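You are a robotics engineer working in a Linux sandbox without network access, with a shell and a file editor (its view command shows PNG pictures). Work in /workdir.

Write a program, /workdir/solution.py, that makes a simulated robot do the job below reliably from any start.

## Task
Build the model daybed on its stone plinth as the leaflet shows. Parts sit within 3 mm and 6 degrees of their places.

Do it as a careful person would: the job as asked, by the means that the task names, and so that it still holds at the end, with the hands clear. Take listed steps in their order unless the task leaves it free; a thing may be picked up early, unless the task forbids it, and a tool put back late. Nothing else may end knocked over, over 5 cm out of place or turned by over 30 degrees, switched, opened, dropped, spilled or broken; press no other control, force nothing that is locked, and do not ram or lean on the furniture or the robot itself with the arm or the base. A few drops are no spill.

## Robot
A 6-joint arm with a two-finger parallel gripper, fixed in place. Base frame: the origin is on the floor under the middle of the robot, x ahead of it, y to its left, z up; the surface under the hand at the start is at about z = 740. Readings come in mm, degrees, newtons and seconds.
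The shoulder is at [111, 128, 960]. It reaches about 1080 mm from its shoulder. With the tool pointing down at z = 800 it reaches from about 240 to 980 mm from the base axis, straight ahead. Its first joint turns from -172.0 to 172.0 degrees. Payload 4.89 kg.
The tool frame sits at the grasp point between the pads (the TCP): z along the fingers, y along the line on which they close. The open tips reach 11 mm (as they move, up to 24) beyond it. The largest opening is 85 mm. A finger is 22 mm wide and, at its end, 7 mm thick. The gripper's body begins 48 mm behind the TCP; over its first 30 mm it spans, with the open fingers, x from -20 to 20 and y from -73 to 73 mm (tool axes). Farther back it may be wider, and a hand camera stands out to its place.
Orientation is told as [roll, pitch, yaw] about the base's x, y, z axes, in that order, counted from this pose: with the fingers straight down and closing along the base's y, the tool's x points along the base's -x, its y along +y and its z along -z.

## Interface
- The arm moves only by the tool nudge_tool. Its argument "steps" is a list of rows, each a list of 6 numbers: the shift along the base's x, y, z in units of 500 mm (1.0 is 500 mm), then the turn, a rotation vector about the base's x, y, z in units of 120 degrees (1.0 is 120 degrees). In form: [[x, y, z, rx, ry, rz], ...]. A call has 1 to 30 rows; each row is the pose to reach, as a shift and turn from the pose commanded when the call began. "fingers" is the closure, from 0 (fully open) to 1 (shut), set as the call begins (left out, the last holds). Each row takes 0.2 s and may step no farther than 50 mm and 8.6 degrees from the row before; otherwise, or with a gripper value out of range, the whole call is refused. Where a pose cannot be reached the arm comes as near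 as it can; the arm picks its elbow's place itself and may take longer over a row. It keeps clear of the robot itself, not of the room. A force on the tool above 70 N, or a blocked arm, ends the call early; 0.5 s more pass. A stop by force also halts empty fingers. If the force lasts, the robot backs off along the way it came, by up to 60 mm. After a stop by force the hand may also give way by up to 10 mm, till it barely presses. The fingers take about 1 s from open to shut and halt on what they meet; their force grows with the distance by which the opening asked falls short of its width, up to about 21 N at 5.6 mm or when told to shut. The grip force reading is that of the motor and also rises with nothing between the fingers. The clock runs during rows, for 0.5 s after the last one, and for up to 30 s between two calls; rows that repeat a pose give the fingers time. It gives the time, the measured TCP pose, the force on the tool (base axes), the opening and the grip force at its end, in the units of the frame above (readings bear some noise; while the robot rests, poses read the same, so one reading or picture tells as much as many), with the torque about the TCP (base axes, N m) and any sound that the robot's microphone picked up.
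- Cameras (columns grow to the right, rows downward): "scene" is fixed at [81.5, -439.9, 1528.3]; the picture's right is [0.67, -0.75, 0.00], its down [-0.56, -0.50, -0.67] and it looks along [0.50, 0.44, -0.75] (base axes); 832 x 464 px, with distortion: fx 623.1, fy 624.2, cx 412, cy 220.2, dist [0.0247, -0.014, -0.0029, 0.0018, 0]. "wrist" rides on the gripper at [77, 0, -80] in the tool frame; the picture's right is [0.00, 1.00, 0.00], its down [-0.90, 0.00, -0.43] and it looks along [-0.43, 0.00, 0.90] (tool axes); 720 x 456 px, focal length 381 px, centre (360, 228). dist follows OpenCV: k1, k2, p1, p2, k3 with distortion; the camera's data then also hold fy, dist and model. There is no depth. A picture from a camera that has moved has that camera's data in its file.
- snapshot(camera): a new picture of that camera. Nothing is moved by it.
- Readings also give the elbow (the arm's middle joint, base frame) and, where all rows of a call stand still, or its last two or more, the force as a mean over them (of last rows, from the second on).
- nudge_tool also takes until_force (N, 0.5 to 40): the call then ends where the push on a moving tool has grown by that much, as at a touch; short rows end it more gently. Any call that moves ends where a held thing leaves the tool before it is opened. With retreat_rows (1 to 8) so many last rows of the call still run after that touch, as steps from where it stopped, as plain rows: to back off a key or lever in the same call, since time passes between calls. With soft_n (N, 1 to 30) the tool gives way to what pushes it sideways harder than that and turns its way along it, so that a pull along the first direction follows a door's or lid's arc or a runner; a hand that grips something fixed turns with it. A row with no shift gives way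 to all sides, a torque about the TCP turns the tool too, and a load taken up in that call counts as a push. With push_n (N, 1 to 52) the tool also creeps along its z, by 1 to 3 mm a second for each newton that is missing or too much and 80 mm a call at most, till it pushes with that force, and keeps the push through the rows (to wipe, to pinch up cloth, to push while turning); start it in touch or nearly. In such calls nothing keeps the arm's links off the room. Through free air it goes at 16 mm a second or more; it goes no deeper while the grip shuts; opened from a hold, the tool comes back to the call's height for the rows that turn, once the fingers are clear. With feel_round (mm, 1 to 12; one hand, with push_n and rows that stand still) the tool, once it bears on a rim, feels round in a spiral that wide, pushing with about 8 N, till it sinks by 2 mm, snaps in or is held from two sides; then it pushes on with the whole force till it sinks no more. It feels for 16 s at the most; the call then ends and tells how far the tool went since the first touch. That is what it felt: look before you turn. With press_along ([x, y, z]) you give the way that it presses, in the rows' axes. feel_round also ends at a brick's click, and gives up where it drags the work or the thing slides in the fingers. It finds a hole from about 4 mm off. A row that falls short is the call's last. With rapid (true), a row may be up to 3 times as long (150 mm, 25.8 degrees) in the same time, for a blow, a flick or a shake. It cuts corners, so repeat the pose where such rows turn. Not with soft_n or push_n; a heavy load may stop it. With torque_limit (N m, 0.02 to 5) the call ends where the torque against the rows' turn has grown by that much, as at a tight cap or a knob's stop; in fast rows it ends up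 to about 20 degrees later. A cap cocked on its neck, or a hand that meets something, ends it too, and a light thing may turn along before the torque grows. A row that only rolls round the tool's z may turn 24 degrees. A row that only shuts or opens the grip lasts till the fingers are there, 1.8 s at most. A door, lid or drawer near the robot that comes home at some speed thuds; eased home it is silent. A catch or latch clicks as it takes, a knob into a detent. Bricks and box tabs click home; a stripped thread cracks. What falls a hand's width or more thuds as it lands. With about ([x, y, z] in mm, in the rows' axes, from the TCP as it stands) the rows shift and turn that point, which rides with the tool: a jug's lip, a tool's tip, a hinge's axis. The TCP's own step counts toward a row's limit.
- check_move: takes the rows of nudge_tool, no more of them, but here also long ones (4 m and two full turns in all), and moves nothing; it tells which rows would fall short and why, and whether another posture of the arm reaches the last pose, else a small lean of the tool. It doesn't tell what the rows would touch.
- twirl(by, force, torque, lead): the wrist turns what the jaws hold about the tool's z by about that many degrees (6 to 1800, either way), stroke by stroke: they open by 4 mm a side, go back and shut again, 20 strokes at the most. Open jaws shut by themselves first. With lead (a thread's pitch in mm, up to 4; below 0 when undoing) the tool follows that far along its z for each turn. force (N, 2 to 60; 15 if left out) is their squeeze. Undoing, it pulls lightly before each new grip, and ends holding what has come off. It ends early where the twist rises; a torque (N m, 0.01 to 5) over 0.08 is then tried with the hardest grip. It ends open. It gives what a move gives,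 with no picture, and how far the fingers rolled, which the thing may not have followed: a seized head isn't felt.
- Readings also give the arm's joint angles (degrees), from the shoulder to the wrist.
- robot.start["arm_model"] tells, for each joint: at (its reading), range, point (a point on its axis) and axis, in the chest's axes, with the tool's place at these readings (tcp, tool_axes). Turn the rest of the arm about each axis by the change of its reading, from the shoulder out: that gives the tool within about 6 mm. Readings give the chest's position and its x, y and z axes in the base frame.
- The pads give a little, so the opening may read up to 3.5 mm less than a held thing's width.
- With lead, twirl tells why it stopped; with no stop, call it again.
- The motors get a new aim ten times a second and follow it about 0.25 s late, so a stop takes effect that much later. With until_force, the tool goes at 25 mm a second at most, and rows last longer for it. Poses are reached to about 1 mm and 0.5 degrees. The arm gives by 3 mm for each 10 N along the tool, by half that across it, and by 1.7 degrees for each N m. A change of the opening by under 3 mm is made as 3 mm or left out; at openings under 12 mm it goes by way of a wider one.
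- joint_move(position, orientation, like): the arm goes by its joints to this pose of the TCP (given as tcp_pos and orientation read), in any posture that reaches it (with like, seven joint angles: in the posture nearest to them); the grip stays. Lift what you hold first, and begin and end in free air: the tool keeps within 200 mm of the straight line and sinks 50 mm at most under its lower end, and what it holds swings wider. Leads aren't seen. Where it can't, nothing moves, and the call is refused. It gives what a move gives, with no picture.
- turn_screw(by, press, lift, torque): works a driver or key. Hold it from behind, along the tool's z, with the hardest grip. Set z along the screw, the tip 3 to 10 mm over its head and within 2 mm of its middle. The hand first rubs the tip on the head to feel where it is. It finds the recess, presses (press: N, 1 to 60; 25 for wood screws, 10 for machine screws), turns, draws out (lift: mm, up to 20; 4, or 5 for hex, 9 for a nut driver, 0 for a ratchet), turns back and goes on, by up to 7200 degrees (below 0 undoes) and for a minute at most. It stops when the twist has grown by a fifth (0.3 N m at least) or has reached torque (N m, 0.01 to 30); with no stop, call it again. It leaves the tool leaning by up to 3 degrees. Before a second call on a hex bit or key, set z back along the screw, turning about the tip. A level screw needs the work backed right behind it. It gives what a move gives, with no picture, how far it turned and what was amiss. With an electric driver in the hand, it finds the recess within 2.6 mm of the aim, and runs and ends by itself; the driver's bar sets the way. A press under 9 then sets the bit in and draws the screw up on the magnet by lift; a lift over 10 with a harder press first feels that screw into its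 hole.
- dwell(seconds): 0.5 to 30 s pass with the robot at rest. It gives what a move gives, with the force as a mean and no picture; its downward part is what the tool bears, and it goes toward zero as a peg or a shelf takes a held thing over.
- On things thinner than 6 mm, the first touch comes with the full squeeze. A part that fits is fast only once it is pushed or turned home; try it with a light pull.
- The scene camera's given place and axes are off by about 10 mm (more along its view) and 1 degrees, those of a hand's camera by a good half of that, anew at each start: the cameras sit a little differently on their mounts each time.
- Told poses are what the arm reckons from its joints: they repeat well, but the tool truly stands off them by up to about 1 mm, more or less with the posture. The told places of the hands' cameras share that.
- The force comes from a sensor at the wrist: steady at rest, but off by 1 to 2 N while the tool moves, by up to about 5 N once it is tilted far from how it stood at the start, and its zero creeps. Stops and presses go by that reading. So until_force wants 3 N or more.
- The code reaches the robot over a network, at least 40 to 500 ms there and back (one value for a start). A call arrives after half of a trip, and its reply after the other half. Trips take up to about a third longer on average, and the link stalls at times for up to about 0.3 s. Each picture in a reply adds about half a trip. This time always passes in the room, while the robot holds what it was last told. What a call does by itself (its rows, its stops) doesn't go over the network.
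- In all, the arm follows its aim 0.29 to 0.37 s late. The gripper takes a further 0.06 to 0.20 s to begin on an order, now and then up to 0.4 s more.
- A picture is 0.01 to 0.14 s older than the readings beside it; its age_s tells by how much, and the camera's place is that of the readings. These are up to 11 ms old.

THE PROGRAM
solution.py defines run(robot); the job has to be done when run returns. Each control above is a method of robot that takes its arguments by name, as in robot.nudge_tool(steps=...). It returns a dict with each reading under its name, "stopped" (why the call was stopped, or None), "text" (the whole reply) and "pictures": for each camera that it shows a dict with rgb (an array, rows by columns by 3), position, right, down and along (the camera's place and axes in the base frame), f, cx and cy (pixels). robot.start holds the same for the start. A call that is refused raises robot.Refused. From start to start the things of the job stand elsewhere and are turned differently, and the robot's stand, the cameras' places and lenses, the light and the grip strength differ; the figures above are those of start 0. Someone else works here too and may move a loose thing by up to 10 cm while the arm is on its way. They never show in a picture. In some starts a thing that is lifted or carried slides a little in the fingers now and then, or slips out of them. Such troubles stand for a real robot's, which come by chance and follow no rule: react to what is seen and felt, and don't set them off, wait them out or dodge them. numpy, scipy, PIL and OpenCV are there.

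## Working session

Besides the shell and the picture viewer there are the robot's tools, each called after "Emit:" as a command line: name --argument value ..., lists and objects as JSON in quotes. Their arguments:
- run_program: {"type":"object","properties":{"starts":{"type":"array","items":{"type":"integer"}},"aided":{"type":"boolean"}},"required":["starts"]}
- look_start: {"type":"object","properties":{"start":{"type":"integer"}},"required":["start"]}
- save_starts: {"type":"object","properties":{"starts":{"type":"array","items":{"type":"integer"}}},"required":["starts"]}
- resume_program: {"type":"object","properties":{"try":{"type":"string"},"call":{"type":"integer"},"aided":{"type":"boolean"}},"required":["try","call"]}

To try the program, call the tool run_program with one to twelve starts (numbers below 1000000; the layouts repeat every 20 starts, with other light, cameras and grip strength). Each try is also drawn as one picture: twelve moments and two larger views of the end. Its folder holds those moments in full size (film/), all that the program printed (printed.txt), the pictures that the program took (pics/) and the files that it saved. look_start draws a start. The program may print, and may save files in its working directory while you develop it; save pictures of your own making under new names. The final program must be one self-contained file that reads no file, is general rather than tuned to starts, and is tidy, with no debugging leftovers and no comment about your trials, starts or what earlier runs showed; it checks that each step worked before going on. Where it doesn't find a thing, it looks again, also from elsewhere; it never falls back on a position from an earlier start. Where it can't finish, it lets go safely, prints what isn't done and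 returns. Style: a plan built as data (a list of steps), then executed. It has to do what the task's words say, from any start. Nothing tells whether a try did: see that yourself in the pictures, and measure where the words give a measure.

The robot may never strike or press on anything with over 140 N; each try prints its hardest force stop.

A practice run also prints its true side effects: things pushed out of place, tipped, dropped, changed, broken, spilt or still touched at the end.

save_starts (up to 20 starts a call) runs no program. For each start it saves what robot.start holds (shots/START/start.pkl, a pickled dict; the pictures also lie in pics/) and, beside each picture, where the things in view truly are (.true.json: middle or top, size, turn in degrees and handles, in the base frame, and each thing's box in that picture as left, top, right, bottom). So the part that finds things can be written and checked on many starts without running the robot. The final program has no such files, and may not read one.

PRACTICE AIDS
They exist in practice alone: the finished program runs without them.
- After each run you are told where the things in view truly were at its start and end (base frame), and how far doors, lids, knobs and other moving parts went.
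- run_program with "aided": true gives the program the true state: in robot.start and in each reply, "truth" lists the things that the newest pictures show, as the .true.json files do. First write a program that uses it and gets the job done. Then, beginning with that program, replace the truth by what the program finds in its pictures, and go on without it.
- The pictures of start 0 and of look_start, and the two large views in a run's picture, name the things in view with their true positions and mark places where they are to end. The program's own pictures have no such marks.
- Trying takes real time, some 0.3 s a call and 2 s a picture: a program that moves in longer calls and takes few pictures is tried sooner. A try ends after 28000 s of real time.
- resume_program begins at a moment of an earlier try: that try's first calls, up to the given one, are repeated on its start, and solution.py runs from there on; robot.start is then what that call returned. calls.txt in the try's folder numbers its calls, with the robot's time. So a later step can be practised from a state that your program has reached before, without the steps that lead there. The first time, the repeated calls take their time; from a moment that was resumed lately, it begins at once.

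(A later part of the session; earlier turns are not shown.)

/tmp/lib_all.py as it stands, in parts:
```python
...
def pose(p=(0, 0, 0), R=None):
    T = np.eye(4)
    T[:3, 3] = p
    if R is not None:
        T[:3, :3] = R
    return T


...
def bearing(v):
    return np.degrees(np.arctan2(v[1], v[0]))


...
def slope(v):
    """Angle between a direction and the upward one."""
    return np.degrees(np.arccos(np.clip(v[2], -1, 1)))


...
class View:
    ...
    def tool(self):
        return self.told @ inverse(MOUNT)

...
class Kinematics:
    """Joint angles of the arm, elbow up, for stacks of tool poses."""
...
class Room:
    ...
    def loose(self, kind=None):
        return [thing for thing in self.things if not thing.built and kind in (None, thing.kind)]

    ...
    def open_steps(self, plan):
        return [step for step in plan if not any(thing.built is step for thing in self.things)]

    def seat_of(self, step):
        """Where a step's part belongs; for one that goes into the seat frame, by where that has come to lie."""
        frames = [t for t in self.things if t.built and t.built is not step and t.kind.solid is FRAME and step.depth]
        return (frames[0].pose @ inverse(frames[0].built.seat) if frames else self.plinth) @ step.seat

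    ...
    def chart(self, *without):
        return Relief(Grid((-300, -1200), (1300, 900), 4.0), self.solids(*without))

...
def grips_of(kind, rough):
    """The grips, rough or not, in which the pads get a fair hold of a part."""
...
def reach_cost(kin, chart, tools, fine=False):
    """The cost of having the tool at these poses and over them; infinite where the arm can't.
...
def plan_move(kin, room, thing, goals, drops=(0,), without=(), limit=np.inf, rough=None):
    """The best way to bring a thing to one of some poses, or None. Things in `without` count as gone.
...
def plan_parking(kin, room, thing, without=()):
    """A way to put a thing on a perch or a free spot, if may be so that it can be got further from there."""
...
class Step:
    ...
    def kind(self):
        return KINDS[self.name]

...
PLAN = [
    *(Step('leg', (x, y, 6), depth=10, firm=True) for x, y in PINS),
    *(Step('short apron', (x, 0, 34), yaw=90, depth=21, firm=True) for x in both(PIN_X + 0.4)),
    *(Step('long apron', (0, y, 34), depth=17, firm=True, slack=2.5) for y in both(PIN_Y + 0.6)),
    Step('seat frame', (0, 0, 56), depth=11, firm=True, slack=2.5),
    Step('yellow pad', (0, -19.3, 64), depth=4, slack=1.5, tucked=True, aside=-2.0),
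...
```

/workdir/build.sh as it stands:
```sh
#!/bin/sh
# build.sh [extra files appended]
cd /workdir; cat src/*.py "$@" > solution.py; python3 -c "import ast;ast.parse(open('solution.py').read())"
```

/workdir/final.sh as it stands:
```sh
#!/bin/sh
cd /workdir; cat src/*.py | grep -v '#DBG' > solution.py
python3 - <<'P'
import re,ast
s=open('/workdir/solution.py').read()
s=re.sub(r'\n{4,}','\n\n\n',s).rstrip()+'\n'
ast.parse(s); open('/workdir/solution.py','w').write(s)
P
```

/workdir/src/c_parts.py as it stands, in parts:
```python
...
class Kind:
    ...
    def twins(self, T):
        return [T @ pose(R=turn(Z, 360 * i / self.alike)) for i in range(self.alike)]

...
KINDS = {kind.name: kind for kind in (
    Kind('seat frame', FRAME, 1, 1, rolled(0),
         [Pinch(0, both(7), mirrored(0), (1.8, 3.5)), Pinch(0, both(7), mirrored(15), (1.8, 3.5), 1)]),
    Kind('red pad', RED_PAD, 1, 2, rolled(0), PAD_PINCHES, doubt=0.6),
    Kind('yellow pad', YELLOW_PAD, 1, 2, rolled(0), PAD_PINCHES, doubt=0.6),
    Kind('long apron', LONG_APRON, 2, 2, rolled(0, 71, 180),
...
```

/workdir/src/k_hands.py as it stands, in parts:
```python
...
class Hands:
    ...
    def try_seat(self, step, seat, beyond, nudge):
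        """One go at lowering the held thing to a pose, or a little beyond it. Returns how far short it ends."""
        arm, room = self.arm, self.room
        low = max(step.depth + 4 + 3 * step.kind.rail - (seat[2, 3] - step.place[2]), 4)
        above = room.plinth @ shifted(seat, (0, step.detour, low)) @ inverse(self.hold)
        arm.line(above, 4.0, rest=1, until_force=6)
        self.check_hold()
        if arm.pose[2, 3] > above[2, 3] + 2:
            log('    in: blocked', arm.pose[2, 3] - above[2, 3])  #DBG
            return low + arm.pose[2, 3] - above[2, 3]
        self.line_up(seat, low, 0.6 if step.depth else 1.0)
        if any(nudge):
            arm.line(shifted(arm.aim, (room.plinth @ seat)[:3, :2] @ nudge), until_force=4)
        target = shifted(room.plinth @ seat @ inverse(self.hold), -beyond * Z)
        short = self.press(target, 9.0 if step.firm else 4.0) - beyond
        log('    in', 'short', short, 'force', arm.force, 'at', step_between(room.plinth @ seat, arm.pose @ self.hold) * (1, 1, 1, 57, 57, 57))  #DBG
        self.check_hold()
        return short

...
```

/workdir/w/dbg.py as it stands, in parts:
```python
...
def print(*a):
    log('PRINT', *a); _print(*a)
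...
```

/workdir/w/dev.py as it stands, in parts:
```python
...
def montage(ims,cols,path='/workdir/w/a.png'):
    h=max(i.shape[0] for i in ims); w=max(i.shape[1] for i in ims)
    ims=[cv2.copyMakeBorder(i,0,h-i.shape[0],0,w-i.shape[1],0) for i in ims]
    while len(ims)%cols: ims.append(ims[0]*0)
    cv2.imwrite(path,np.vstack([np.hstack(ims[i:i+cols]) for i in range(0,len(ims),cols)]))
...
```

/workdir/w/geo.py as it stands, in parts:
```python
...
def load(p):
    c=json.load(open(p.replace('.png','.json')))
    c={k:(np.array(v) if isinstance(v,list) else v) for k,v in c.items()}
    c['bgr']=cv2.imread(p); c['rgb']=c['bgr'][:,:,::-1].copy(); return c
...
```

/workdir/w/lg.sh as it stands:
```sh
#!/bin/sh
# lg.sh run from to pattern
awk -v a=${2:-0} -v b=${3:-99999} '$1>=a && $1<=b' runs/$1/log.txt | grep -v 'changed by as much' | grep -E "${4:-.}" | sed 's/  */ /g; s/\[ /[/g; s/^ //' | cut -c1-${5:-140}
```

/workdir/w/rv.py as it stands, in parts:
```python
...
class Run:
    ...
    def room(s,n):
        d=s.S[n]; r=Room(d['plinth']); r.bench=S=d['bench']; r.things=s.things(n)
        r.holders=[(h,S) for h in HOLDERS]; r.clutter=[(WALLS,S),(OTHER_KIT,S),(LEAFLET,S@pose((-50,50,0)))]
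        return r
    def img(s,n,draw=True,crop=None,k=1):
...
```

```bash
cd /workdir && sed -i 's/self.line_up(seat, low, 0.6 if step.depth else 1.0)/self.line_up(seat, low, 0.6)/' src/k_hands.py && for r in 042_start150 042_start144; do echo == $r; w/lg.sh $r 0 9999 'STEP|park|lost|PRINT|found|combed|shove|set down|!|in short|in:' 130 | awk '/STEP armrest/{p=1} p'; done; for r in $(cd runs; ls -d 042_*); do echo $r $(grep -c 'park' runs/$r/log.txt) $(grep -E '!(short|travel|withdraw|stopped|CRASH)|slow|rub' runs/$r/log.txt | cut -c1-100| head -3); done
```

```text
== 042_start150
1029.6 #166 STEP armrest (-106 -5 58) from [554. -166. 760.] cost 2.5 w8 tip[0, 0, 30] tilt 0/0 gaps 26/20 drop 5.5
1071.8 #174 in short -0.28 force [0.4 0. 0. ] at [0.17 -0.03 -0.28 -0.16 -0.35 -0.45]
1103.1 #179 STEP armrest (106 -5 58) from [553. -212. 760.] cost 2.5 w8 tip[0, 0, 28] tilt 0/0 gaps 26/20 drop 5.5
1125.5 #181 !stopped stopped in row 14: the held thing left the tool; the commanded pose is now the measured one
1125.5 #181 !short 125.78 28.55 ition: [0.0, -0.1, 960.2]
1125.5 #181 !travel [83.42 -84.18 42.14 -0.04 -0.05 0.49] [0.1 -0.2 0. ] t: 1125.5
1125.5 #181 !lost armrest [461.57 74.37 899.86] goal [412.38 154.48 796.78] gap 0.00
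1127.4 #181 PRINT Trying again: the armrest is not in the fingers
1142.8 #185 found armrest [407.2 81.34 772.47] 171 tilt 178 0.75
1142.8 #185 STEP armrest (106 -5 58) None
1142.8 #185 park armrest from [407. 81. 772.] cost 4.7 w40 tip[0, -4, 8] tilt 0/58 gaps 58/52 drop 0
1190.7 #188 set down [0.24 -0.66 1.15] [-2.3 0.8 -2.4]
1210.4 #192 STEP armrest (106 -5 58) None
1210.4 #192 park armrest from [465. 419. 745.] cost 2.2 w26 tip[33, -2, 23] tilt 1/30 gaps 44/38 drop 0
1225.0 #193 !lost armrest [464.67 418.19 744.43] goal [765.19 -221.89 751.63] gap 0.00
1229.3 #193 PRINT Trying again: the armrest is not in the fingers
1247.4 #197 found armrest [421.11 489.28 744. ] -97 tilt 90 0.80
1247.4 #197 STEP armrest (106 -5 58) None
1247.4 #197 park armrest from [421. 489. 744.] cost 2.2 w26 tip[37, -2, 23] tilt 0/30 gaps 44/38 drop 0
1275.7 #200 set down [0.15 -0.83 -0.81] [0. 0.3 1.4]
1297.9 #204 STEP armrest (106 -5 58) from [763. -209. 753.] cost 5.6 w8 tip[33, 0, 28] tilt 39/0 gaps 26/20 drop 5.5
1331.7 #210 in short 0.22 force [-0.4 -0.6 0. ] at [-0.2 0.01 0.18 -0.09 -0.15 0.09]
== 042_start144
846.6 #155 STEP armrest (-106 -5 58) from [555. -166. 760.] cost 2.5 w8 tip[0, 0, 30] tilt 0/0 gaps 26/20 drop 5.5
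878.2 #163 in short 0.48 force [0.7 -0.5 0.2] at [-0.26 0.1 0.48 0.09 -0.1 0.11]
888.2 #164 STEP armrest (106 -5 58) from [555. -212. 760.] cost 2.5 w8 tip[0, 0, 30] tilt 0/0 gaps 26/20 drop 5.5
901.6 #166 !stopped stopped in row 4: the held thing left the tool; the commanded pose is now the measured one
901.6 #166 !short 36.55 0.55 .0]
901.6 #166 !travel [2.67 -35.49 -8.31 -0. -0. 0.01] [0.2 -1.8 -0.1] t: 901.6
901.6 #166 !lost armrest [567.09 -79.29 850.45] goal [568.89 -8.77 797.69] gap 0.00
903.5 #166 PRINT Trying again: the armrest is not in the fingers
918.3 #170 found armrest [559.28 -142.37 749.68] 0 tilt 111 0.82
918.3 #170 STEP armrest (106 -5 58) None
918.3 #170 park armrest from [559. -142. 750.] cost 3.8 w40 tip[0, -6, 10] tilt 20/41 gaps 58/52 drop 0
945.6 #173 set down [-0.29 0.26 -0.92] [1.4 0.8 3.3]
966.4 #177 STEP armrest (106 -5 58) None
966.4 #177 park armrest from [469. 403. 744.] cost 2.5 w26 tip[33, 2, 23] tilt 0/30 gaps 44/38 drop 0
990.4 #180 set down [0.57 0.74 -0.99] [-0.1 -1.5 2.5]
1007.7 #184 STEP armrest (106 -5 58) from [749. -41. 754.] cost 6.3 w8 tip[33, 0, 30] tilt 39/0 gaps 26/20 drop 5.5
1035.0 #191 in short 0.57 force [0.3 -1.6 0.4] at [-0.21 0.39 0.58 -0. 0.03 0.1 ]
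042_start142 0 77.5 #028 slow stock 19.61 119.6 #032 !stopped stopped in row 6: the force on the tool changed by as much as was asked; the 143.7 #037 !stopped stopped in row 6: the force on the tool changed by as much as was asked; the
042_start143 0 82.1 #028 slow stock 19.74 135.9 #033 !stopped stopped in row 4: the force on the tool changed by as much as was asked; the 194.1 #043 !stopped stopped in row 6: the force on the tool changed by as much as was asked; the
042_start144 4 91.2 #028 slow stock 21.61 139.2 #032 !stopped stopped in row 6: the force on the tool changed by as much as was asked; the 211.6 #045 !stopped stopped in row 5: the force on the tool changed by as much as was asked; the
042_start145 1 80.5 #028 slow stock 20.13 127.1 #032 !stopped stopped in row 6: the force on the tool changed by as much as was asked; the 192.7 #044 !stopped stopped in row 5: the force on the tool changed by as much as was asked; the
042_start146 3 80.0 #028 slow stock 19.94 125.4 #033 !stopped stopped in row 6: the force on the tool changed by as much as was asked; the 283.5 #059 !stopped stopped in row 7: the force on the tool changed by as much as was asked; the
042_start147 1 82.1 #028 slow stock 33.97 137.9 #033 !stopped stopped in row 6: the force on the tool changed by as much as was asked; the 165.1 #038 !stopped stopped in row 6: the force on the tool changed by as much as was asked; the
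042_start148 3 108.3 #028 slow stock 19.25 151.7 #032 !stopped stopped in row 6: the force on the tool changed by as much as was asked; the 180.3 #037 !stopped stopped in row 6: the force on the tool changed by as much as was asked; the
042_start149 1 77.7 #028 slow stock 28.97 134.7 #035 !stopped stopped in row 6: the force on the tool changed by as much as was asked; the 187.9 #045 !stopped stopped in row 6: the force on the tool changed by as much as was asked; the
042_start150 3 114.9 #028 slow stock 57.77 221.8 #040 !stopped stopped in row 6: the force on the tool changed by as much as was asked; the 261.1 #047 !stopped stopped in row 6: the force on the tool changed by as much as was asked; the
042_start151 1 103.5 #028 slow stock 23.67 153.6 #032 !stopped stopped in row 6: the force on the tool changed by as much as was asked; the 181.9 #037 !stopped stopped in row 6: the force on the tool changed by as much as was asked; the
```

```bash
cd /workdir && ./final.sh && python3 w/lint.py; awk 'length>120' solution.py; ./build.sh w/dbg.py && timeout 200 python3 w/mc.py 77 1 cushion 2>&1 | tail -5
```

```text
ok   164 L 15 cushion lift bench [ 372. -343.    6.] yaw -173 up [ 0. -0.  1.] M0 M0 0s
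ok   165 L 15 cushion model plinth [-41.  49.  77.] yaw -25 up [ 0.2 -0.3  0.9] M1 M0 0s
ok   166 L 16 cushion model plinth [ 58. -10.  82.] yaw 18 up [-0. -0.  1.] M0 0s
ok   167 L 4 cushion way bench [ 108. -331.    6.] yaw -161 up [ 0. -0.  1.] M0 M0 0s
ok   168 L 9 cushion way bench [ 271. -201.   16.] yaw -134 up [ 0.8 -0.1  0.6] M0 e:cushi0 M0 3s
```

Emit:
run_program --starts '[153,154,155,156,157,158,159,160,161,162]'

```text
start 153: the program ran to its end; ended at 923 s after 502 calls; force stops 0; side effects: none; picture: runs/043_start153/film.png
truly, at the start (base frame, mm): stone plinth middle [441.0, -386.0, 748.0], turned -2.0 degrees; model leg middle [373.0, -817.0, 770.0], turned 132.0 degrees; model leg middle [467.0, -715.0, 749.0], turned -146.0 degrees; model leg middle [175.0, -543.0, 770.0], turned 13.0 degrees; model leg middle [253.0, -450.0, 770.0], turned -70.0 degrees; short apron middle [347.0, -735.0, 751.0], turned -141.0 degrees; long apron middle [589.0, -542.0, 756.0], turned -135.0 degrees; short apron middle [511.0, -783.0, 761.0], turned -135.0 degrees; long apron middle [624.0, -578.0, 756.0], turned -135.0 degrees; seat frame middle [690.0, -324.0, 746.0], turned -41.0 degrees; yellow model pad middle [737.0, -217.0, 746.0], turned -47.0 degrees; red model pad middle [855.0, -249.0, 746.0], turned -48.0 degrees; model backrest middle [663.0, -617.0, 764.0], turned -135.0 degrees; model armrest middle [310.0, -616.0, 760.0], turned -45.0 degrees; model armrest middle [278.0, -648.0, 760.0], turned -45.0 degrees; model bolster middle [537.0, -886.0, 747.0], turned -162.0 degrees
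truly, at the end (base frame, mm): stone plinth middle [441.0, -386.0, 748.0], turned -2.0 degrees; model leg middle [546.0, -345.0, 776.0], turned 178.0 degrees; model leg middle [339.0, -337.0, 776.0], turned 88.0 degrees; model leg middle [335.0, -427.0, 776.0], turned -92.0 degrees; short apron middle [337.0, -382.0, 785.0], turned 88.0 degrees; seat frame middle [440.0, -386.0, 802.0], turned -2.0 degrees; yellow model pad middle [440.0, -406.0, 810.0], turned -2.0 degrees; red model pad middle [441.0, -368.0, 810.0], turned -3.0 degrees; model backrest middle [443.0, -339.0, 820.0], turned -2.0 degrees; model armrest middle [334.0, -387.0, 816.0], turned 88.0 degrees; model armrest middle [546.0, -395.0, 816.0], turned 88.0 degrees; model bolster middle [527.0, -389.0, 823.0], turned 178.0 degrees; model cushion middle [490.0, -388.0, 823.0], turned -93.0 degrees; model bolster middle [355.0, -383.0, 823.0], turned 178.0 degrees; model cushion middle [391.0, -385.0, 823.0], turned -92.0 degrees; model table middle [440.0, -385.0, 828.0], turned -2.0 degrees
Trying again: the backrest is not in the fingers

start 154: the program ran to its end; ended at 770 s after 455 calls; force stops 0; side effects: none; picture: runs/043_start154/film.png
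truly, at the start (base frame, mm): stone plinth middle [633.0, 52.0, 748.0], turned -90.0 degrees; model leg middle [926.0, -234.0, 770.0], turned 118.0 degrees; model leg middle [650.0, -109.0, 770.0], turned 4.0 degrees; model leg middle [417.0, -38.0, 770.0], turned 29.0 degrees; model leg middle [694.0, -333.0, 770.0], turned 172.0 degrees; short apron middle [815.0, -192.0, 761.0], turned -90.0 degrees; long apron middle [836.0, 273.0, 751.0], turned -106.0 degrees; short apron middle [912.0, -284.0, 751.0], turned -165.0 degrees; long apron middle [800.0, 33.0, 756.0], turned -90.0 degrees; seat frame middle [644.0, 258.0, 746.0], turned 0.0 degrees; yellow model pad middle [661.0, 374.0, 746.0], turned -1.0 degrees; red model pad middle [612.0, 438.0, 746.0], turned 3.0 degrees; model backrest middle [855.0, 33.0, 764.0], turned -90.0 degrees; model armrest middle [605.0, -216.0, 760.0], turned 0.0 degrees; model armrest middle [605.0, -262.0, 760.0], turned 0.0 degrees; model bolster middle [702.0, -233.0, 747.0], turned -131.0 degrees
truly, at the end (base frame, mm): stone plinth middle [633.0, 52.0, 748.0], turned -90.0 degrees; model leg middle [679.0, -52.0, 776.0], turned 90.0 degrees; model leg middle [587.0, 156.0, 776.0], turned 90.0 degrees; model leg middle [589.0, -52.0, 776.0], turned 90.0 degrees; short apron middle [634.0, -52.0, 785.0], turned -180.0 degrees; seat frame middle [633.0, 52.0, 802.0], turned -90.0 degrees; yellow model pad middle [614.0, 52.0, 810.0], turned 90.0 degrees; red model pad middle [652.0, 52.0, 810.0], turned 90.0 degrees; model backrest middle [681.0, 52.0, 820.0], turned 90.0 degrees; model armrest middle [629.0, -54.0, 816.0], turned 0.0 degrees; model armrest middle [627.0, 158.0, 816.0], turned 0.0 degrees; model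 bolster middle [635.0, -34.0, 823.0], turned -90.0 degrees; model cushion middle [633.0, 3.0, 823.0], turned -179.0 degrees; model bolster middle [632.0, 138.0, 823.0], turned -90.0 degrees; model cushion middle [633.0, 102.0, 823.0], turned -90.0 degrees; model table middle [634.0, 52.0, 828.0], turned -89.0 degrees

start 155: the program ran to its end; ended at 1104 s after 557 calls; force stops 0; side effects: none; picture: runs/043_start155/film.png
truly, at the start (base frame, mm): stone plinth middle [612.0, 182.0, 748.0], turned -175.0 degrees; model leg middle [570.0, 326.0, 770.0], turned 172.0 degrees; model leg middle [708.0, 51.0, 770.0], turned -180.0 degrees; model leg middle [799.0, -116.0, 770.0], turned 47.0 degrees; model leg middle [827.0, -76.0, 770.0], turned 110.0 degrees; short apron middle [865.0, -42.0, 761.0], turned -90.0 degrees; long apron middle [800.0, 183.0, 756.0], turned -90.0 degrees; short apron middle [915.0, -42.0, 761.0], turned -90.0 degrees; long apron middle [850.0, 183.0, 756.0], turned -90.0 degrees; seat frame middle [722.0, 378.0, 746.0], turned 5.0 degrees; yellow model pad middle [681.0, 525.0, 746.0], turned 2.0 degrees; red model pad middle [663.0, 595.0, 746.0], turned -4.0 degrees; model backrest middle [905.0, 183.0, 764.0], turned -90.0 degrees; model armrest middle [655.0, -66.0, 760.0], turned 0.0 degrees; model armrest middle [655.0, -112.0, 760.0], turned 0.0 degrees; model bolster middle [514.0, 39.0, 747.0], turned 7.0 degrees
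truly, at the end (base frame, mm): stone plinth middle [612.0, 182.0, 748.0], turned -175.0 degrees; model leg middle [504.0, 217.0, 776.0], turned -85.0 degrees; model leg middle [720.0, 146.0, 776.0], turned 6.0 degrees; model leg middle [512.0, 128.0, 776.0], turned 95.0 degrees; short apron middle [508.0, 172.0, 785.0], turned 95.0 degrees; long apron middle [617.0, 137.0, 785.0], turned 5.0 degrees; seat frame middle [612.0, 182.0, 802.0], turned -175.0 degrees; yellow model pad middle [610.0, 201.0, 810.0], turned 5.0 degrees; red model pad middle [614.0, 164.0, 810.0], turned 5.0 degrees; model backrest middle [617.0, 135.0, 820.0], turned -175.0 degrees; model armrest middle [717.0, 197.0, 816.0], turned -85.0 degrees; model armrest middle [506.0, 177.0, 816.0], turned -85.0 degrees; model bolster middle [526.0, 175.0, 823.0], turned -175.0 degrees; model cushion middle [662.0, 187.0, 823.0], turned -174.0 degrees; model bolster middle [696.0, 190.0, 823.0], turned 5.0 degrees; model cushion middle [562.0, 178.0, 823.0], turned 95.0 degrees
Trying again: the yellow pad stands proud
Trying again: the yellow pad lies a little differently
Trying again: the yellow pad lies a little differently
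Trying again: the yellow pad lies a little differently
Trying again: the low table is not in the fingers

start 156: the program ran to its end; ended at 924 s after 525 calls; force stops 0; side effects: none; picture: runs/043_start156/film.png
truly, at the start (base frame, mm): stone plinth middle [572.0, 163.0, 748.0], turned -92.0 degrees; model leg middle [412.0, -49.0, 770.0], turned 130.0 degrees; model leg middle [419.0, -181.0, 770.0], turned 111.0 degrees; model leg middle [721.0, -65.0, 770.0], turned -44.0 degrees; model leg middle [441.0, 221.0, 770.0], turned 39.0 degrees; short apron middle [939.0, -97.0, 751.0], turned 3.0 degrees; long apron middle [700.0, 183.0, 756.0], turned -90.0 degrees; short apron middle [815.0, -183.0, 751.0], turned 18.0 degrees; long apron middle [750.0, 183.0, 756.0], turned -90.0 degrees; seat frame middle [509.0, 454.0, 746.0], turned 170.0 degrees; yellow model pad middle [796.0, 492.0, 746.0], turned 177.0 degrees; red model pad middle [631.0, 583.0, 746.0], turned -1.0 degrees; model backrest middle [805.0, 183.0, 764.0], turned -90.0 degrees; model armrest middle [555.0, -66.0, 760.0], turned 0.0 degrees; model armrest middle [555.0, -112.0, 760.0], turned 0.0 degrees; model bolster middle [664.0, -115.0, 747.0], turned 85.0 degrees
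truly, at the end (base frame, mm): stone plinth middle [572.0, 163.0, 748.0], turned -92.0 degrees; model leg middle [531.0, 269.0, 776.0], turned -3.0 degrees; model leg middle [523.0, 61.0, 776.0], turned 178.0 degrees; model leg middle [613.0, 57.0, 776.0], turned 88.0 degrees; short apron middle [568.0, 59.0, 785.0], turned 178.0 degrees; long apron middle [527.0, 165.0, 785.0], turned 88.0 degrees; long apron middle [617.0, 162.0, 785.0], turned 88.0 degrees; seat frame middle [572.0, 163.0, 802.0], turned -92.0 degrees; yellow model pad middle [553.0, 163.0, 810.0], turned -92.0 degrees; red model pad middle [591.0, 162.0, 810.0], turned -92.0 degrees; model backrest middle [619.0, 161.0, 820.0], turned -92.0 degrees; model armrest middle [571.0, 269.0, 816.0], turned -2.0 degrees; model armrest middle [564.0, 57.0, 816.0], turned -2.0 degrees; model bolster middle [575.0, 248.0, 823.0], turned 88.0 degrees; model cushion middle [571.0, 113.0, 823.0], turned -2.0 degrees; model bolster middle [569.0, 77.0, 823.0], turned -92.0 degrees
Trying again: the seat frame is not in the fingers

start 157: the program ran to its end; ended at 804 s after 474 calls; force stops 0; side effects: none; picture: runs/043_start157/film.png
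truly, at the start (base frame, mm): stone plinth middle [733.0, 28.0, 748.0], turned -88.0 degrees; model leg middle [868.0, -151.0, 770.0], turned 19.0 degrees; model leg middle [599.0, 65.0, 770.0], turned 21.0 degrees; model leg middle [819.0, -256.0, 770.0], turned -97.0 degrees; model leg middle [801.0, -208.0, 770.0], turned 77.0 degrees; short apron middle [807.0, -323.0, 751.0], turned -38.0 degrees; long apron middle [850.0, 33.0, 756.0], turned -90.0 degrees; short apron middle [930.0, -319.0, 751.0], turned 127.0 degrees; long apron middle [900.0, 33.0, 756.0], turned -90.0 degrees; seat frame middle [715.0, 249.0, 746.0], turned -7.0 degrees; yellow model pad middle [742.0, 367.0, 746.0], turned -179.0 degrees; red model pad middle [694.0, 439.0, 746.0], turned 7.0 degrees; model backrest middle [955.0, 33.0, 764.0], turned -90.0 degrees; model armrest middle [705.0, -216.0, 760.0], turned 0.0 degrees; model armrest middle [705.0, -262.0, 760.0], turned 0.0 degrees; model bolster middle [614.0, -48.0, 747.0], turned -177.0 degrees
truly, at the end (base frame, mm): stone plinth middle [733.0, 28.0, 748.0], turned -88.0 degrees; model leg middle [780.0, -75.0, 776.0], turned 2.0 degrees; model leg middle [685.0, 130.0, 776.0], turned 2.0 degrees; model leg middle [690.0, -78.0, 776.0], turned 91.0 degrees; short apron middle [735.0, -77.0, 785.0], turned -178.0 degrees; seat frame middle [732.0, 28.0, 802.0], turned -89.0 degrees; yellow model pad middle [713.0, 27.0, 810.0], turned 91.0 degrees; red model pad middle [751.0, 29.0, 810.0], turned 91.0 degrees; model backrest middle [779.0, 29.0, 820.0], turned -89.0 degrees; model armrest middle [725.0, 133.0, 816.0], turned 1.0 degrees; model armrest middle [730.0, -78.0, 816.0], turned 1.0 degrees; model bolster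 middle [730.0, 114.0, 823.0], turned 91.0 degrees; model cushion middle [731.0, 78.0, 823.0], turned -178.0 degrees; model bolster middle [734.0, -58.0, 823.0], turned 91.0 degrees; model cushion middle [734.0, -22.0, 823.0], turned 91.0 degrees; model table middle [732.0, 27.0, 828.0], turned 91.0 degrees
Trying again: the red pad is not in the fingers

start 158: the program ran to its end; ended at 1001 s after 598 calls; force stops 0; side effects: none; picture: runs/043_start158/film.png
truly, at the start (base frame, mm): stone plinth middle [467.0, -364.0, 748.0], turned -64.0 degrees; model leg middle [312.0, -587.0, 764.0], turned -35.0 degrees; model leg middle [494.0, -801.0, 773.0], turned -30.0 degrees; model leg middle [297.0, -733.0, 770.0], turned 55.0 degrees; model leg middle [249.0, -503.0, 770.0], turned 32.0 degrees; short apron middle [476.0, -747.0, 761.0], turned -135.0 degrees; long apron middle [589.0, -542.0, 756.0], turned -135.0 degrees; short apron middle [183.0, -736.0, 751.0], turned -33.0 degrees; long apron middle [624.0, -578.0, 756.0], turned -135.0 degrees; seat frame middle [684.0, -320.0, 746.0], turned -43.0 degrees; yellow model pad middle [738.0, -217.0, 746.0], turned -46.0 degrees; red model pad middle [801.0, -178.0, 746.0], turned -43.0 degrees; model backrest middle [663.0, -617.0, 764.0], turned -135.0 degrees; model armrest middle [310.0, -616.0, 760.0], turned -45.0 degrees; model armrest middle [278.0, -648.0, 760.0], turned -45.0 degrees; model bolster middle [353.0, -803.0, 747.0], turned 72.0 degrees
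truly, at the end (base frame, mm): stone plinth middle [467.0, -365.0, 748.0], turned -64.0 degrees; short apron middle [512.0, -459.0, 785.0], turned -154.0 degrees; seat frame middle [467.0, -366.0, 802.0], turned -64.0 degrees; yellow model pad middle [449.0, -375.0, 810.0], turned -64.0 degrees; red model pad middle [483.0, -358.0, 810.0], turned -64.0 degrees; model backrest middle [663.0, -617.0, 764.0], turned -135.0 degrees; model armrest middle [310.0, -616.0, 760.0], turned -45.0 degrees; model armrest middle [278.0, -648.0, 760.0], turned -45.0 degrees; model cushion middle [445.0, -321.0, 823.0], turned -154.0 degrees; model bolster middle [504.0, -443.0, 823.0], turned -64.0 degrees; model cushion middle [404.0, -899.0, 747.0], turned 131.0 degrees; model table middle [467.0, -365.0, 828.0], turned -64.0 degrees; lantern post middle [157.0, -767.0, 815.0], turned -135.0 degrees; lantern roof middle [235.0, -910.0, 774.0], turned -135.0 degrees; lantern post middle [124.0, -799.0, 815.0], turned -135.0 degrees; lantern post middle [124.0, -734.0, 815.0], turned -135.0 degrees
Giving up: a part cannot be brought into a good position. Not put in: cushion, backrest, armrest, armrest

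start 159: the program ran to its end; ended at 799 s after 479 calls; force stops 0; side effects: none; picture: runs/043_start159/film.png
truly, at the start (base frame, mm): stone plinth middle [628.0, 36.0, 748.0], turned -90.0 degrees; model leg middle [524.0, 99.0, 770.0], turned 155.0 degrees; model leg middle [684.0, -232.0, 770.0], turned -123.0 degrees; model leg middle [508.0, -297.0, 770.0], turned 20.0 degrees; model leg middle [512.0, -83.0, 770.0], turned -43.0 degrees; short apron middle [682.0, -345.0, 751.0], turned -6.0 degrees; long apron middle [750.0, 33.0, 756.0], turned -90.0 degrees; short apron middle [865.0, -192.0, 761.0], turned -90.0 degrees; long apron middle [800.0, 33.0, 756.0], turned -90.0 degrees; seat frame middle [555.0, 303.0, 746.0], turned 176.0 degrees; yellow model pad middle [797.0, 285.0, 746.0], turned 116.0 degrees; red model pad middle [610.0, 428.0, 746.0], turned 11.0 degrees; model backrest middle [855.0, 33.0, 764.0], turned -90.0 degrees; model armrest middle [605.0, -216.0, 760.0], turned 0.0 degrees; model armrest middle [605.0, -262.0, 760.0], turned 0.0 degrees; model bolster middle [881.0, -324.0, 747.0], turned -112.0 degrees
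truly, at the end (base frame, mm): stone plinth middle [628.0, 36.0, 748.0], turned -90.0 degrees; model leg middle [674.0, -68.0, 776.0], turned 1.0 degrees; model leg middle [584.0, -68.0, 776.0], turned 91.0 degrees; model leg middle [583.0, 140.0, 776.0], turned -179.0 degrees; short apron middle [629.0, -68.0, 785.0], turned 0.0 degrees; seat frame middle [628.0, 35.0, 802.0], turned -89.0 degrees; yellow model pad middle [609.0, 36.0, 810.0], turned -89.0 degrees; red model pad middle [648.0, 36.0, 810.0], turned -90.0 degrees; model backrest middle [676.0, 36.0, 820.0], turned -89.0 degrees; model armrest middle [622.0, 141.0, 816.0], turned 1.0 degrees; model armrest middle [625.0, -71.0, 816.0], turned 1.0 degrees; model bolster middle [628.0, -51.0, 823.0], turned -89.0 degrees; model cushion middle [627.0, 86.0, 823.0], turned 90.0 degrees; model bolster middle [628.0, 122.0, 823.0], turned 90.0 degrees; model cushion middle [628.0, -14.0, 823.0], turned 91.0 degrees; model table middle [628.0, 35.0, 828.0], turned -90.0 degrees

start 160: the program ran to its end; ended at 936 s after 499 calls; force stops 0; side effects: none; picture: runs/043_start160/film.png
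truly, at the start (base frame, mm): stone plinth middle [574.0, 81.0, 748.0], turned -91.0 degrees; model leg middle [697.0, -79.0, 770.0], turned 59.0 degrees; model leg middle [596.0, -344.0, 770.0], turned -73.0 degrees; model leg middle [818.0, -234.0, 770.0], turned -10.0 degrees; model leg middle [423.0, 185.0, 770.0], turned -143.0 degrees; short apron middle [561.0, -242.0, 751.0], turned -1.0 degrees; long apron middle [700.0, 83.0, 756.0], turned -90.0 degrees; short apron middle [815.0, -142.0, 761.0], turned -90.0 degrees; long apron middle [750.0, 83.0, 756.0], turned -90.0 degrees; seat frame middle [604.0, 307.0, 746.0], turned -5.0 degrees; yellow model pad middle [653.0, 415.0, 746.0], turned 3.0 degrees; red model pad middle [608.0, 500.0, 746.0], turned 1.0 degrees; model backrest middle [805.0, 83.0, 764.0], turned -90.0 degrees; model armrest middle [555.0, -166.0, 760.0], turned 0.0 degrees; model armrest middle [555.0, -212.0, 760.0], turned 0.0 degrees; model bolster middle [676.0, -182.0, 747.0], turned -48.0 degrees
truly, at the end (base frame, mm): stone plinth middle [574.0, 81.0, 748.0], turned -91.0 degrees; model leg middle [530.0, 186.0, 776.0], turned 89.0 degrees; model leg middle [616.0, -24.0, 776.0], turned -91.0 degrees; model leg middle [526.0, -22.0, 776.0], turned -1.0 degrees; short apron middle [571.0, -23.0, 785.0], turned 179.0 degrees; seat frame middle [573.0, 82.0, 802.0], turned -91.0 degrees; yellow model pad middle [554.0, 83.0, 810.0], turned 89.0 degrees; red model pad middle [592.0, 82.0, 810.0], turned 89.0 degrees; model backrest middle [621.0, 81.0, 820.0], turned -91.0 degrees; model armrest middle [571.0, 187.0, 816.0], turned -1.0 degrees; model armrest middle [566.0, -25.0, 816.0], turned -1.0 degrees; model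 bolster middle [572.0, -4.0, 823.0], turned -91.0 degrees; model cushion middle [574.0, 132.0, 823.0], turned 0.0 degrees; model bolster middle [575.0, 168.0, 823.0], turned -91.0 degrees; model cushion middle [572.0, 31.0, 823.0], turned 178.0 degrees; model table middle [572.0, 82.0, 828.0], turned 89.0 degrees

start 161: the program ran to its end; ended at 824 s after 473 calls; force stops 0; side effects: none; picture: runs/043_start161/film.png
truly, at the start (base frame, mm): stone plinth middle [596.0, 139.0, 748.0], turned 26.0 degrees; model leg middle [559.0, 306.0, 770.0], turned -171.0 degrees; model leg middle [860.0, -20.0, 770.0], turned 58.0 degrees; model leg middle [696.0, -210.0, 770.0], turned -64.0 degrees; model leg middle [678.0, -153.0, 770.0], turned -178.0 degrees; short apron middle [916.0, -129.0, 756.0], turned -125.0 degrees; long apron middle [850.0, 183.0, 756.0], turned -90.0 degrees; short apron middle [1035.0, -145.0, 751.0], turned -68.0 degrees; long apron middle [900.0, 183.0, 756.0], turned -90.0 degrees; seat frame middle [805.0, 405.0, 746.0], turned 6.0 degrees; yellow model pad middle [847.0, 529.0, 746.0], turned 0.0 degrees; red model pad middle [745.0, 594.0, 746.0], turned 6.0 degrees; model backrest middle [955.0, 183.0, 764.0], turned -90.0 degrees; model armrest middle [705.0, -66.0, 760.0], turned 0.0 degrees; model armrest middle [705.0, -112.0, 760.0], turned 0.0 degrees; model bolster middle [934.0, -210.0, 747.0], turned -88.0 degrees
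truly, at the end (base frame, mm): stone plinth middle [596.0, 139.0, 748.0], turned 26.0 degrees; model leg middle [483.0, 134.0, 776.0], turned 26.0 degrees; model leg middle [522.0, 53.0, 776.0], turned 116.0 degrees; model leg middle [709.0, 144.0, 776.0], turned 116.0 degrees; short apron middle [502.0, 93.0, 785.0], turned -64.0 degrees; seat frame middle [596.0, 139.0, 802.0], turned 26.0 degrees; yellow model pad middle [605.0, 121.0, 810.0], turned 26.0 degrees; red model pad middle [589.0, 155.0, 810.0], turned 26.0 degrees; model backrest middle [575.0, 181.0, 820.0], turned -154.0 degrees; model armrest middle [694.0, 180.0, 816.0], turned 116.0 degrees; model armrest middle [503.0, 88.0, 816.0], turned 116.0 degrees; model bolster middle [673.0, 177.0, 823.0], turned 26.0 degrees; model cushion middle [552.0, 116.0, 823.0], turned -153.0 degrees; model bolster middle [519.0, 100.0, 823.0], turned -155.0 degrees; model cushion middle [641.0, 160.0, 823.0], turned -64.0 degrees; model table middle [596.0, 139.0, 828.0], turned -154.0 degrees

start 162: the program ran to its end; ended at 834 s after 523 calls; force stops 0; side effects: none; picture: runs/043_start162/film.png
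truly, at the start (base frame, mm): stone plinth middle [578.0, 191.0, 748.0], turned -89.0 degrees; model leg middle [402.0, 143.0, 770.0], turned -11.0 degrees; model leg middle [447.0, 77.0, 770.0], turned -30.0 degrees; model leg middle [726.0, -188.0, 770.0], turned 161.0 degrees; model leg middle [323.0, 113.0, 770.0], turned -164.0 degrees; short apron middle [765.0, -42.0, 761.0], turned -90.0 degrees; long apron middle [700.0, 183.0, 756.0], turned -90.0 degrees; short apron middle [855.0, -92.0, 751.0], turned -88.0 degrees; long apron middle [771.0, 182.0, 753.0], turned -94.0 degrees; seat frame middle [527.0, 408.0, 746.0], turned 3.0 degrees; yellow model pad middle [643.0, 517.0, 746.0], turned -7.0 degrees; red model pad middle [567.0, 585.0, 746.0], turned 2.0 degrees; model backrest middle [805.0, 183.0, 764.0], turned -90.0 degrees; model armrest middle [555.0, -66.0, 760.0], turned 0.0 degrees; model armrest middle [555.0, -112.0, 760.0], turned 0.0 degrees; model bolster middle [666.0, -97.0, 747.0], turned -82.0 degrees
truly, at the end (base frame, mm): stone plinth middle [578.0, 191.0, 748.0], turned -89.0 degrees; model leg middle [535.0, 86.0, 776.0], turned 91.0 degrees; model leg middle [530.0, 294.0, 776.0], turned 91.0 degrees; model leg middle [625.0, 88.0, 776.0], turned -90.0 degrees; long apron middle [532.0, 190.0, 785.0], turned 91.0 degrees; short apron middle [580.0, 87.0, 785.0], turned -178.0 degrees; seat frame middle [577.0, 192.0, 802.0], turned -89.0 degrees; yellow model pad middle [558.0, 192.0, 810.0], turned 91.0 degrees; red model pad middle [596.0, 193.0, 810.0], turned 92.0 degrees; model backrest middle [624.0, 193.0, 820.0], turned 91.0 degrees; model armrest middle [570.0, 297.0, 816.0], turned 0.0 degrees; model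 armrest middle [575.0, 85.0, 816.0], turned 1.0 degrees; model bolster middle [579.0, 105.0, 823.0], turned -89.0 degrees; model cushion middle [578.0, 142.0, 823.0], turned 92.0 degrees; model bolster middle [577.0, 278.0, 823.0], turned 91.0 degrees; model cushion middle [576.0, 241.0, 823.0], turned 0.0 degrees
Trying again: the yellow pad is not in the fingers
```

```bash
cd /workdir && w/lg.sh 043_start158 0 9999 'STEP|park|lost|PRINT|found|combed|shov|took|set down|check cushion' 150 | awk '/STEP cushion/{p=1} p' | head -40; w/lg.sh 043_start158 0 200 'found cushion'; sed -n 110,241p src/h_grip.py
```

```text
587.0 #111 STEP cushion (-50 0 76) from [465. -585. 746.] cost 0.1 w36 tip[0, 0, 3] tilt 0/0 gaps 54/48 drop 0.0
598.8 #112 took short -0.29 error [-0.01 0.13 -0.29] gap 35.50 force [-0.1 -0.18 1.52]
612.5 #116 STEP cushion (50 0 76) None
612.5 #116 shove
622.9 #116 shoving [-0.19 0.47 -4.05] [-0.7 1.4 0.6]
625.4 #116 shoved [-28.99 33.47 -4.25] [0.8 1. 0.6]
638.9 #120 check cushion [373.67 -864.27 747.91] [4.83 -1.94 -4.16 -0. -0. -6.06] -0.06
638.9 #120 found cushion [403.81 -899.28 745.6 ] 40 tilt 0 0.79
638.9 #120 STEP cushion (50 0 76) None
638.9 #120 shove
646.8 #120 shoving [0.33 0.25 -4.25] [-0.1 1.3 0.6]
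649.6 #120 shoved [-29.17 34.35 -4.05] [0. 1.5 0.6]
663.1 #124 check cushion [374.64 -865.02 745.6 ] [4.25 -4.79 -6.72 0. 0. 0.42] -0.35
663.1 #124 found cushion [403.83 -899.44 745.6 ] 40 tilt 0 0.73
663.1 #124 STEP cushion (50 0 76) None
663.1 #124 shove
671.8 #124 shoving [-0.49 0.21 -3.85] [0.3 1.2 1.5]
674.6 #124 shoved [-29.79 34.91 -4.25] [0.1 0.8 0.6]
687.1 #128 check cushion [374.75 -865.1 745.6 ] [1.05 -0.79 1.06 -0. -0. 4.35] -0.05
687.1 #128 found cushion [403.96 -899.45 745.6 ] 40 tilt 0 0.83
687.1 #128 STEP cushion (50 0 76) None
687.1 #128 shove
695.0 #128 shoving [-0.13 0.32 -4.05] [-0.2 1. 1.3]
697.8 #128 shoved [-29.03 34.22 -4.15] [-0.2 1. 1.1]
711.3 #132 check cushion [375.17 -864.87 745.6 ] [6.42 -5.25 -10.11 -0. 0. 0.2 ] -0.44
711.3 #132 found cushion [403.78 -899.62 745.6 ] 40 tilt 0 0.76
711.3 #132 STEP cushion (50 0 76) None
711.3 #132 shove
719.4 #132 shoving [0.04 -0.92 -4.25] [0.3 1.4 1. ]
721.9 #132 shoved [-28.66 33.68 -3.95] [-0.2 0.7 0.3]
735.3 #136 check cushion [375.08 -864.96 745.6 ] [6.86 -4.44 -10. -0. 0. -0.93] -0.44
735.3 #136 found cushion [403.66 -899.53 745.6 ] 40 tilt 0 0.77
735.3 #136 STEP cushion (50 0 76) None
735.3 #136 shove
743.6 #136 shoving [0.08 -0.19 -3.75] [0.6 1.2 1.2]
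746.2 #136 shoved [-29.12 34.21 -3.85] [0.6 0.6 0.5]
758.8 #140 check cushion [374.49 -865.27 745.6 ] [2.18 0.02 0.83 -0. -0. 3.69] -0.05
758.8 #140 found cushion [403.98 -899.4 745.6 ] 40 tilt 0 0.81
758.8 #140 STEP cushion (50 0 76) None
758.8 #140 shove
86.5 #028 found cushion [464.62 -584.71 745.6 ] 119 tilt 0 0.83
86.5 #028 found cushion [403.25 -898.18 747.91] 41 tilt 0 0.81
    way = way_out(tool)
    passed = [shifted(tool, rise * way) for rise in ((0,) if way[2] > 0.995 else (0, 12, 30, HOVER))]
    shut = relief.tightness(tool, hand_skin(round(grip.width)))
    best = np.inf, None
    for spare, cost in spares:
        gap = min(round(grip.width + spare), 85)
        if shut + cost < best[0]:
            cost += max(shut, *(relief.tightness(P, hand_skin(gap)) for P in passed))
            hand = carry(grip.tool, hand_skin(gap, 4.0))
            hand = hand[np.linalg.norm(hand - solid.middle, axis=1) < solid.radius + 45]
            if cost < best[0] and all(solid.distance(hand + rise * way @ T[:3, :3]).min() > 0.8
                                      for rise in (0, 6, 14, 26, 40)):
                best = cost, gap
    return best


TAKING, LEAVING = ((18, 0), (12, 0.15), (7, 0.5)), ((12, 0), (6, 0.2))


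def plan_move(kin, room, thing, goals, drops=(0,), without=(), limit=np.inf, rough=None):
    """The best way to bring a thing to one of some poses, or None. Things in `without` count as gone.

    If it need not be done finely, the `rough` grips that may be used as well are given.
    """
    solid, grips = thing.kind.solid, grips_of(thing.kind, False) + (rough or [])
    tools, chart = np.array([grip.tool for grip in grips]), room.chart(thing, *without)
    costs = reach_cost(kin, chart, thing.pose @ tools) + [grip.cost for grip in grips]
    usable = np.flatnonzero(np.isfinite(costs))
    if not len(usable) or not len(goals):
        return None
    costs = costs[usable, None] + np.array([reach_cost(kin, chart, goal @ tools[usable], rough is None)
                                            for goal in goals]).T

    @functools.cache
    def relief(x, y):
        return room.close_up(np.array([x, y]), thing, *without)

    @functools.cache
    def taking(grip):
        return jaw_room(relief(*thing.middle[:2]), solid, thing.pose, grip, TAKING)

    best = None
    for index in np.argsort(costs, axis=None):
        row, column = np.unravel_index(index, costs.shape)
        grip, goal = grips[usable[row]], goals[column]
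        if costs[row, column] >= limit:
            break
        take_cost, take_gap = taking(grip)
        for drop in drops:
            cost = costs[row, column] + take_cost + 0.4 * drop
            if cost < limit:
                there = relief(*np.round(carry(goal, solid.middle)[:2], -1))
                leave_cost, leave_gap = jaw_room(there, solid, shifted(goal, drop * Z), grip, LEAVING)
                if cost + leave_cost < limit:
                    limit = cost + leave_cost
                    best = Move(limit, thing, grip, goal, take_gap, leave_gap, drop)
    return best


def plan_parking(kin, room, thing, without=()):
    """A way to put a thing on a perch or a free spot, if may be so that it can be got further from there."""
    kind = thing.kind
    step = thing.built or next(step for step in room.open_steps(PLAN) if step.kind is kind)
    seats, gone = kind.twins(room.seat_of(step)), [thing, *without, *filter(room.on_plinth, room.loose())]
    others = [solid for solid in room.solids(thing, *without) if solid[0] not in HOLDERS]
    drops, rough = (0, 5, 10, 15) if kind.perches else (0,), grips_of(kind, True)
    better = [T for T, rest in (room.bench @ np.array(perch) for perch in kind.perches)
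              if not near_by(kind.solid, T, others, 10)
              and plan_move(kin, room, Thing(kind, rest), seats, step.drops, gone)]
    move, fallback = plan_move(kin, room, thing, better, drops, without, rough=rough), None
    if move:
        return move
    for R in kind.parks:
        stage = goals = room.free_places(thing, R)
        while move := plan_move(kin, room, thing, goals, drops, without, rough=rough):
            parked, fallback = Thing(kind, move.goal), fallback or move
            if (plan_move(kin, room, parked, seats, step.drops, gone)
                    or plan_move(kin, room, parked, better, drops, gone, rough=rough)):
                return move
            goals = [T for T in goals if apart(T, move.goal)[1] > 1]
        better += stage
    return fallback


def plan_rescue(kin, room, thing, without=()):
    """A way to take a thing anyhow and lay it on a free spot, tipped so that it falls toward its best side.

    Not for a firmly seated one: pulled askew it would jam, and lift the model.
    """
    kind, R = thing.kind, thing.pose[:3, :3]
    if thing.built and thing.built.firm:
        return None
    grips = grips_of(kind, True) + edgy_grips(thing, room.close_up(thing.middle, thing, *without))
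    best = max((kind.parks[0][2] * (s, s, 1) for s in (-1, 1)), key=lambda up: up @ R[2])
    axis = unit(np.cross(best, R[2]) + 0.02 * kind.solid.lengthwise)
    wrong = np.degrees(np.arccos(np.clip(best @ R[2], -1, 1)))
    for angle in sorted({min(wrong, most) for most in (100, 58, 35, 0)}, reverse=True):
        goals = room.free_places(thing, R @ turn(axis, angle), 3)
        if move := plan_move(kin, room, thing, goals, (0, 5, 10), without, rough=grips):
            return move
    return None


def plan_shove(kin, room, thing):
    """A way to bring a flat thing sideways into the clear with the open finger tips, or None.

    They push it from behind or, where there is no room for that, drag it by its top. Given are the
    tool's first pose, its shift, and whether it drags.
    """
    solid, relief, chart = thing.kind.solid, room.close_up(thing.middle, thing), room.chart(thing)
    hand, (_, side, top), best = hand_skin(70), solid.high, (np.inf, None)
    if top > 16 or slope(thing.pose[:3, 2]) > 5:
        return None
    for drags, way, lean, camera, length in itertools.product(
            (False, True), both(unit(thing.pose[:3, 1] * (1, 1, 0))), (0, 15, 25, 35, 45), (0, 180), (20, 30, 45)):
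        R = turn(np.cross(Z, way), lean) @ turn(Z, bearing(way) + camera) @ DOWN
        points = hand @ R.T
        points[:, 2] += (height := (top if drags else 2.5) - points[:, 2].min())
        behind = (points[points[:, 2] < top + drags] @ way).max() + (-8 if drags else side + 3)
        start = pose(thing.middle * (1, 1, 0) + (TABLE + height) * Z - behind * way, R)
        swept = [shifted(start, way * (length + 3) * t) for t in (0, 0.5, 1)]
        there = shifted(thing.pose, length * way)
        cost = (reach_cost(kin, chart, np.array(swept)).max() + max(relief.tightness(T, hand) for T in swept)
                + relief.tightness(shifted(there, 2 * Z), solid.skin(4.0)) + 3 * drags - length / 200)
        if cost < best[0]:
            cost += min(grip.cost + jaw_room(relief, solid, there, grip, TAKING)[0]
                        for grip in grips_of(thing.kind, False) if grip.tool[2, 2] < -0.999)
            if cost < best[0]:
                best = cost, (start, length * way, drags)
    return best[1]
```

```bash
cd /workdir && w/lg.sh 039_start138 0 9999 'STEP cushion|park cushion'; cat > w/t42.py <<'E'
import sys; sys.path.insert(0,'/workdir/w')
from rv import *
np.set_printoptions(precision=2,suppress=True,linewidth=200)
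R=Run('043_start158'); room=R.room(121); kin=Kinematics(pickle.load(open('shots/18/start.pkl','rb')))
t=[t for t in room.loose(KINDS['cushion'])][0]; step=room.open_steps(PLAN)[0]
print(t.middle,bearing(t.pose[:3,0]),bearing(t.middle),len(grips_of(t.kind,False)),len(grips_of(t.kind,True)))
G=grips_of(t.kind,False); tools=np.array([g.tool for g in G]); c=reach_cost(kin,room.chart(t),t.pose@tools)
print('leans',sorted({round(slope(-g.tool[:3,2])) for g in G}),'reachable',[(round(slope(-g.tool[:3,2])),round(x,1)) for g,x in zip(G,c) if np.isfinite(x)])
goals=step.kind.twins(room.seat_of(step))
print(plan_move(kin,room,t,goals)); m=plan_parking(kin,room,t); print(m and (m.cost,slope(-m.grip.tool[:3,2]),m.goal[:3,3]))
montage([R.img(118,True,None,1)],1)
E
python3 w/t42.py
```

```text
758.9 #137 STEP cushion (-50 0 76) from [465. -584. 748.] cost 0.1 w36 tip[0, 0, 3] tilt 0/0 gaps 54/48 drop 0.0
782.8 #142 STEP cushion (50 0 76) None
782.8 #142 park cushion from [404. -899. 747.] cost 2.6 w36 tip[10, 0, 5] tilt 10/10 gaps 54/48 drop 0
823.0 #149 STEP cushion (50 0 76) from [576. -216. 747.] cost 0.1 w36 tip[0, 0, 3] tilt 0/0 gaps 54/48 drop 0.0
[ 374.64 -865.02  745.6 ] 40.42061926175378 -66.58280415986003 828 2596
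leans [0, 10, 20, 30, 40, 50, 60, 70, 80, 90, 100, 110, 120, 130, 140, 150, 160, 170, 180] reachable [(40, np.float64(2.1)), (40, np.float64(2.1)), (40, np.float64(2.4)), (40, np.float64(2.4)), (10, np.float64(0.3)), (10, np.float64(0.3)), (10, np.float64(0.3)), (10, np.float64(0.3)), (10, np.float64(0.3)), (10, np.float64(0.3)), (10, np.float64(0.5)), (10, np.float64(0.5)), (10, np.float64(0.5)), (10, np.float64(0.5)), (10, np.float64(0.5)), (10, np.float64(0.5)), (10, np.float64(0.9)), (10, np.float64(1.0)), (10, np.float64(0.9)), (10, np.float64(0.9)), (10, np.float64(0.8)), (10, np.float64(0.9)), (10, np.float64(0.9)), (10, np.float64(1.0)), (10, np.float64(0.9)), (10, np.float64(0.9)), (10, np.float64(0.8)), (10, np.float64(0.9)), (20, np.float64(1.0)), (20, np.float64(1.0)), (20, np.float64(0.9)), (20, np.float64(1.0)), (20, np.float64(0.9)), (20, np.float64(0.9)), (20, np.float64(1.0)), (20, np.float64(1.0)), (20, np.float64(0.9)), (20, np.float64(1.0)), (20, np.float64(0.9)), (20, np.float64(0.9)), (30, np.float64(1.3)), (30, np.float64(1.3)), (30, np.float64(1.3)), (30, np.float64(1.3)), (30, np.float64(1.3)), (30, np.float64(1.3)), (30, np.float64(1.3)), (30, np.float64(1.3)), (30, np.float64(1.3)), (30, np.float64(1.3)), (30, np.float64(1.3)), (30, np.float64(1.3)), (40, np.float64(2.1)), (40, np.float64(2.1)), (40, np.float64(2.1)), (40, np.float64(2.1)), (40, np.float64(2.1)), (40, np.float64(2.1)), (40, np.float64(2.1)), (40, np.float64(2.1)), (40, np.float64(2.1)), (40, np.float64(2.1)), (40, np.float64(2.1)), (40, np.float64(2.1)), (50, np.float64(3.0)), (50, np.float64(3.0)), (50, np.float64(3.0)), (50, np.float64(3.0)), (50, np.float64(3.0)), (50, np.float64(3.0)), (50, np.float64(3.0)), (50, np.float64(3.0)), (50, np.float64(3.0)), (50, np.float64(3.0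)), (50, np.float64(3.0)), (50, np.float64(3.0))]
Move(cost=np.float64(0.7620646297664766), thing=Thing(kind=Kind(name='cushion', solid=<rv.Solid object at 0x7fea67eb7e50>, count=2, alike=4, rests=[array([[1., 0., 0.],
       [0., 1., 0.],
       [0., 0., 1.]])], pinches=[Pinch(axis=0, faces=(-17.85, 17.85), spots=[-5, 0, 5], heights=(3, 5), cost=0.0, rough=False, roll=0.0), Pinch(axis=1, faces=(-17.85, 17.85), spots=[-5, 0, 5], heights=(3, 5), cost=0.0, rough=False, roll=0.0), Pinch(axis=0, faces=(-17.85, 17.85), spots=[-10, -5, 0, 5, 10], heights=(5, 7, 8.5, 10), cost=1, rough=True, roll=0.0), Pinch(axis=1, faces=(-17.85, 17.85), spots=[-10, -5, 0, 5, 10], heights=(5, 7, 8.5, 10), cost=1, rough=True, roll=0.0)], doubt=0.02, rail=False, soft=True, perches=(), parks=(array([[1., 0., 0.],
       [0., 1., 0.],
       [0., 0., 1.]]),)), pose=array([[   0.76,   -0.65,    0.  ,  374.64],
       [   0.65,    0.76,   -0.  , -865.02],
       [   0.  ,    0.  ,    1.  ,  740.  ],
       [   0.  ,    0.  ,    0.  ,    1.  ]]), built=None), grip=Grip(tool=array([[ 0.  ,  1.  ,  0.  ,  0.  ],
       [ 0.98,  0.  , -0.17,  4.02],
       [-0.17,  0.  , -0.98, 27.81],
       [ 0.  ,  0.  ,  0.  ,  1.  ]]), width=np.float64(35.7), cost=np.float64(0.19897098323898538), edgy=False), goal=array([[   0.9 ,   -0.43,    0.  ,  488.2 ],
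       [   0.43,    0.9 ,   -0.  , -410.62],
       [   0.  ,    0.  ,    1.  ,  815.92],
       [   0.  ,    0.  ,    0.  ,    1.  ]]), take_gap=54, leave_gap=48, drop=0)
(np.float64(0.7138758940844812), np.float64(10.000000000000012), array([ 156., -600.,  740.]))
```

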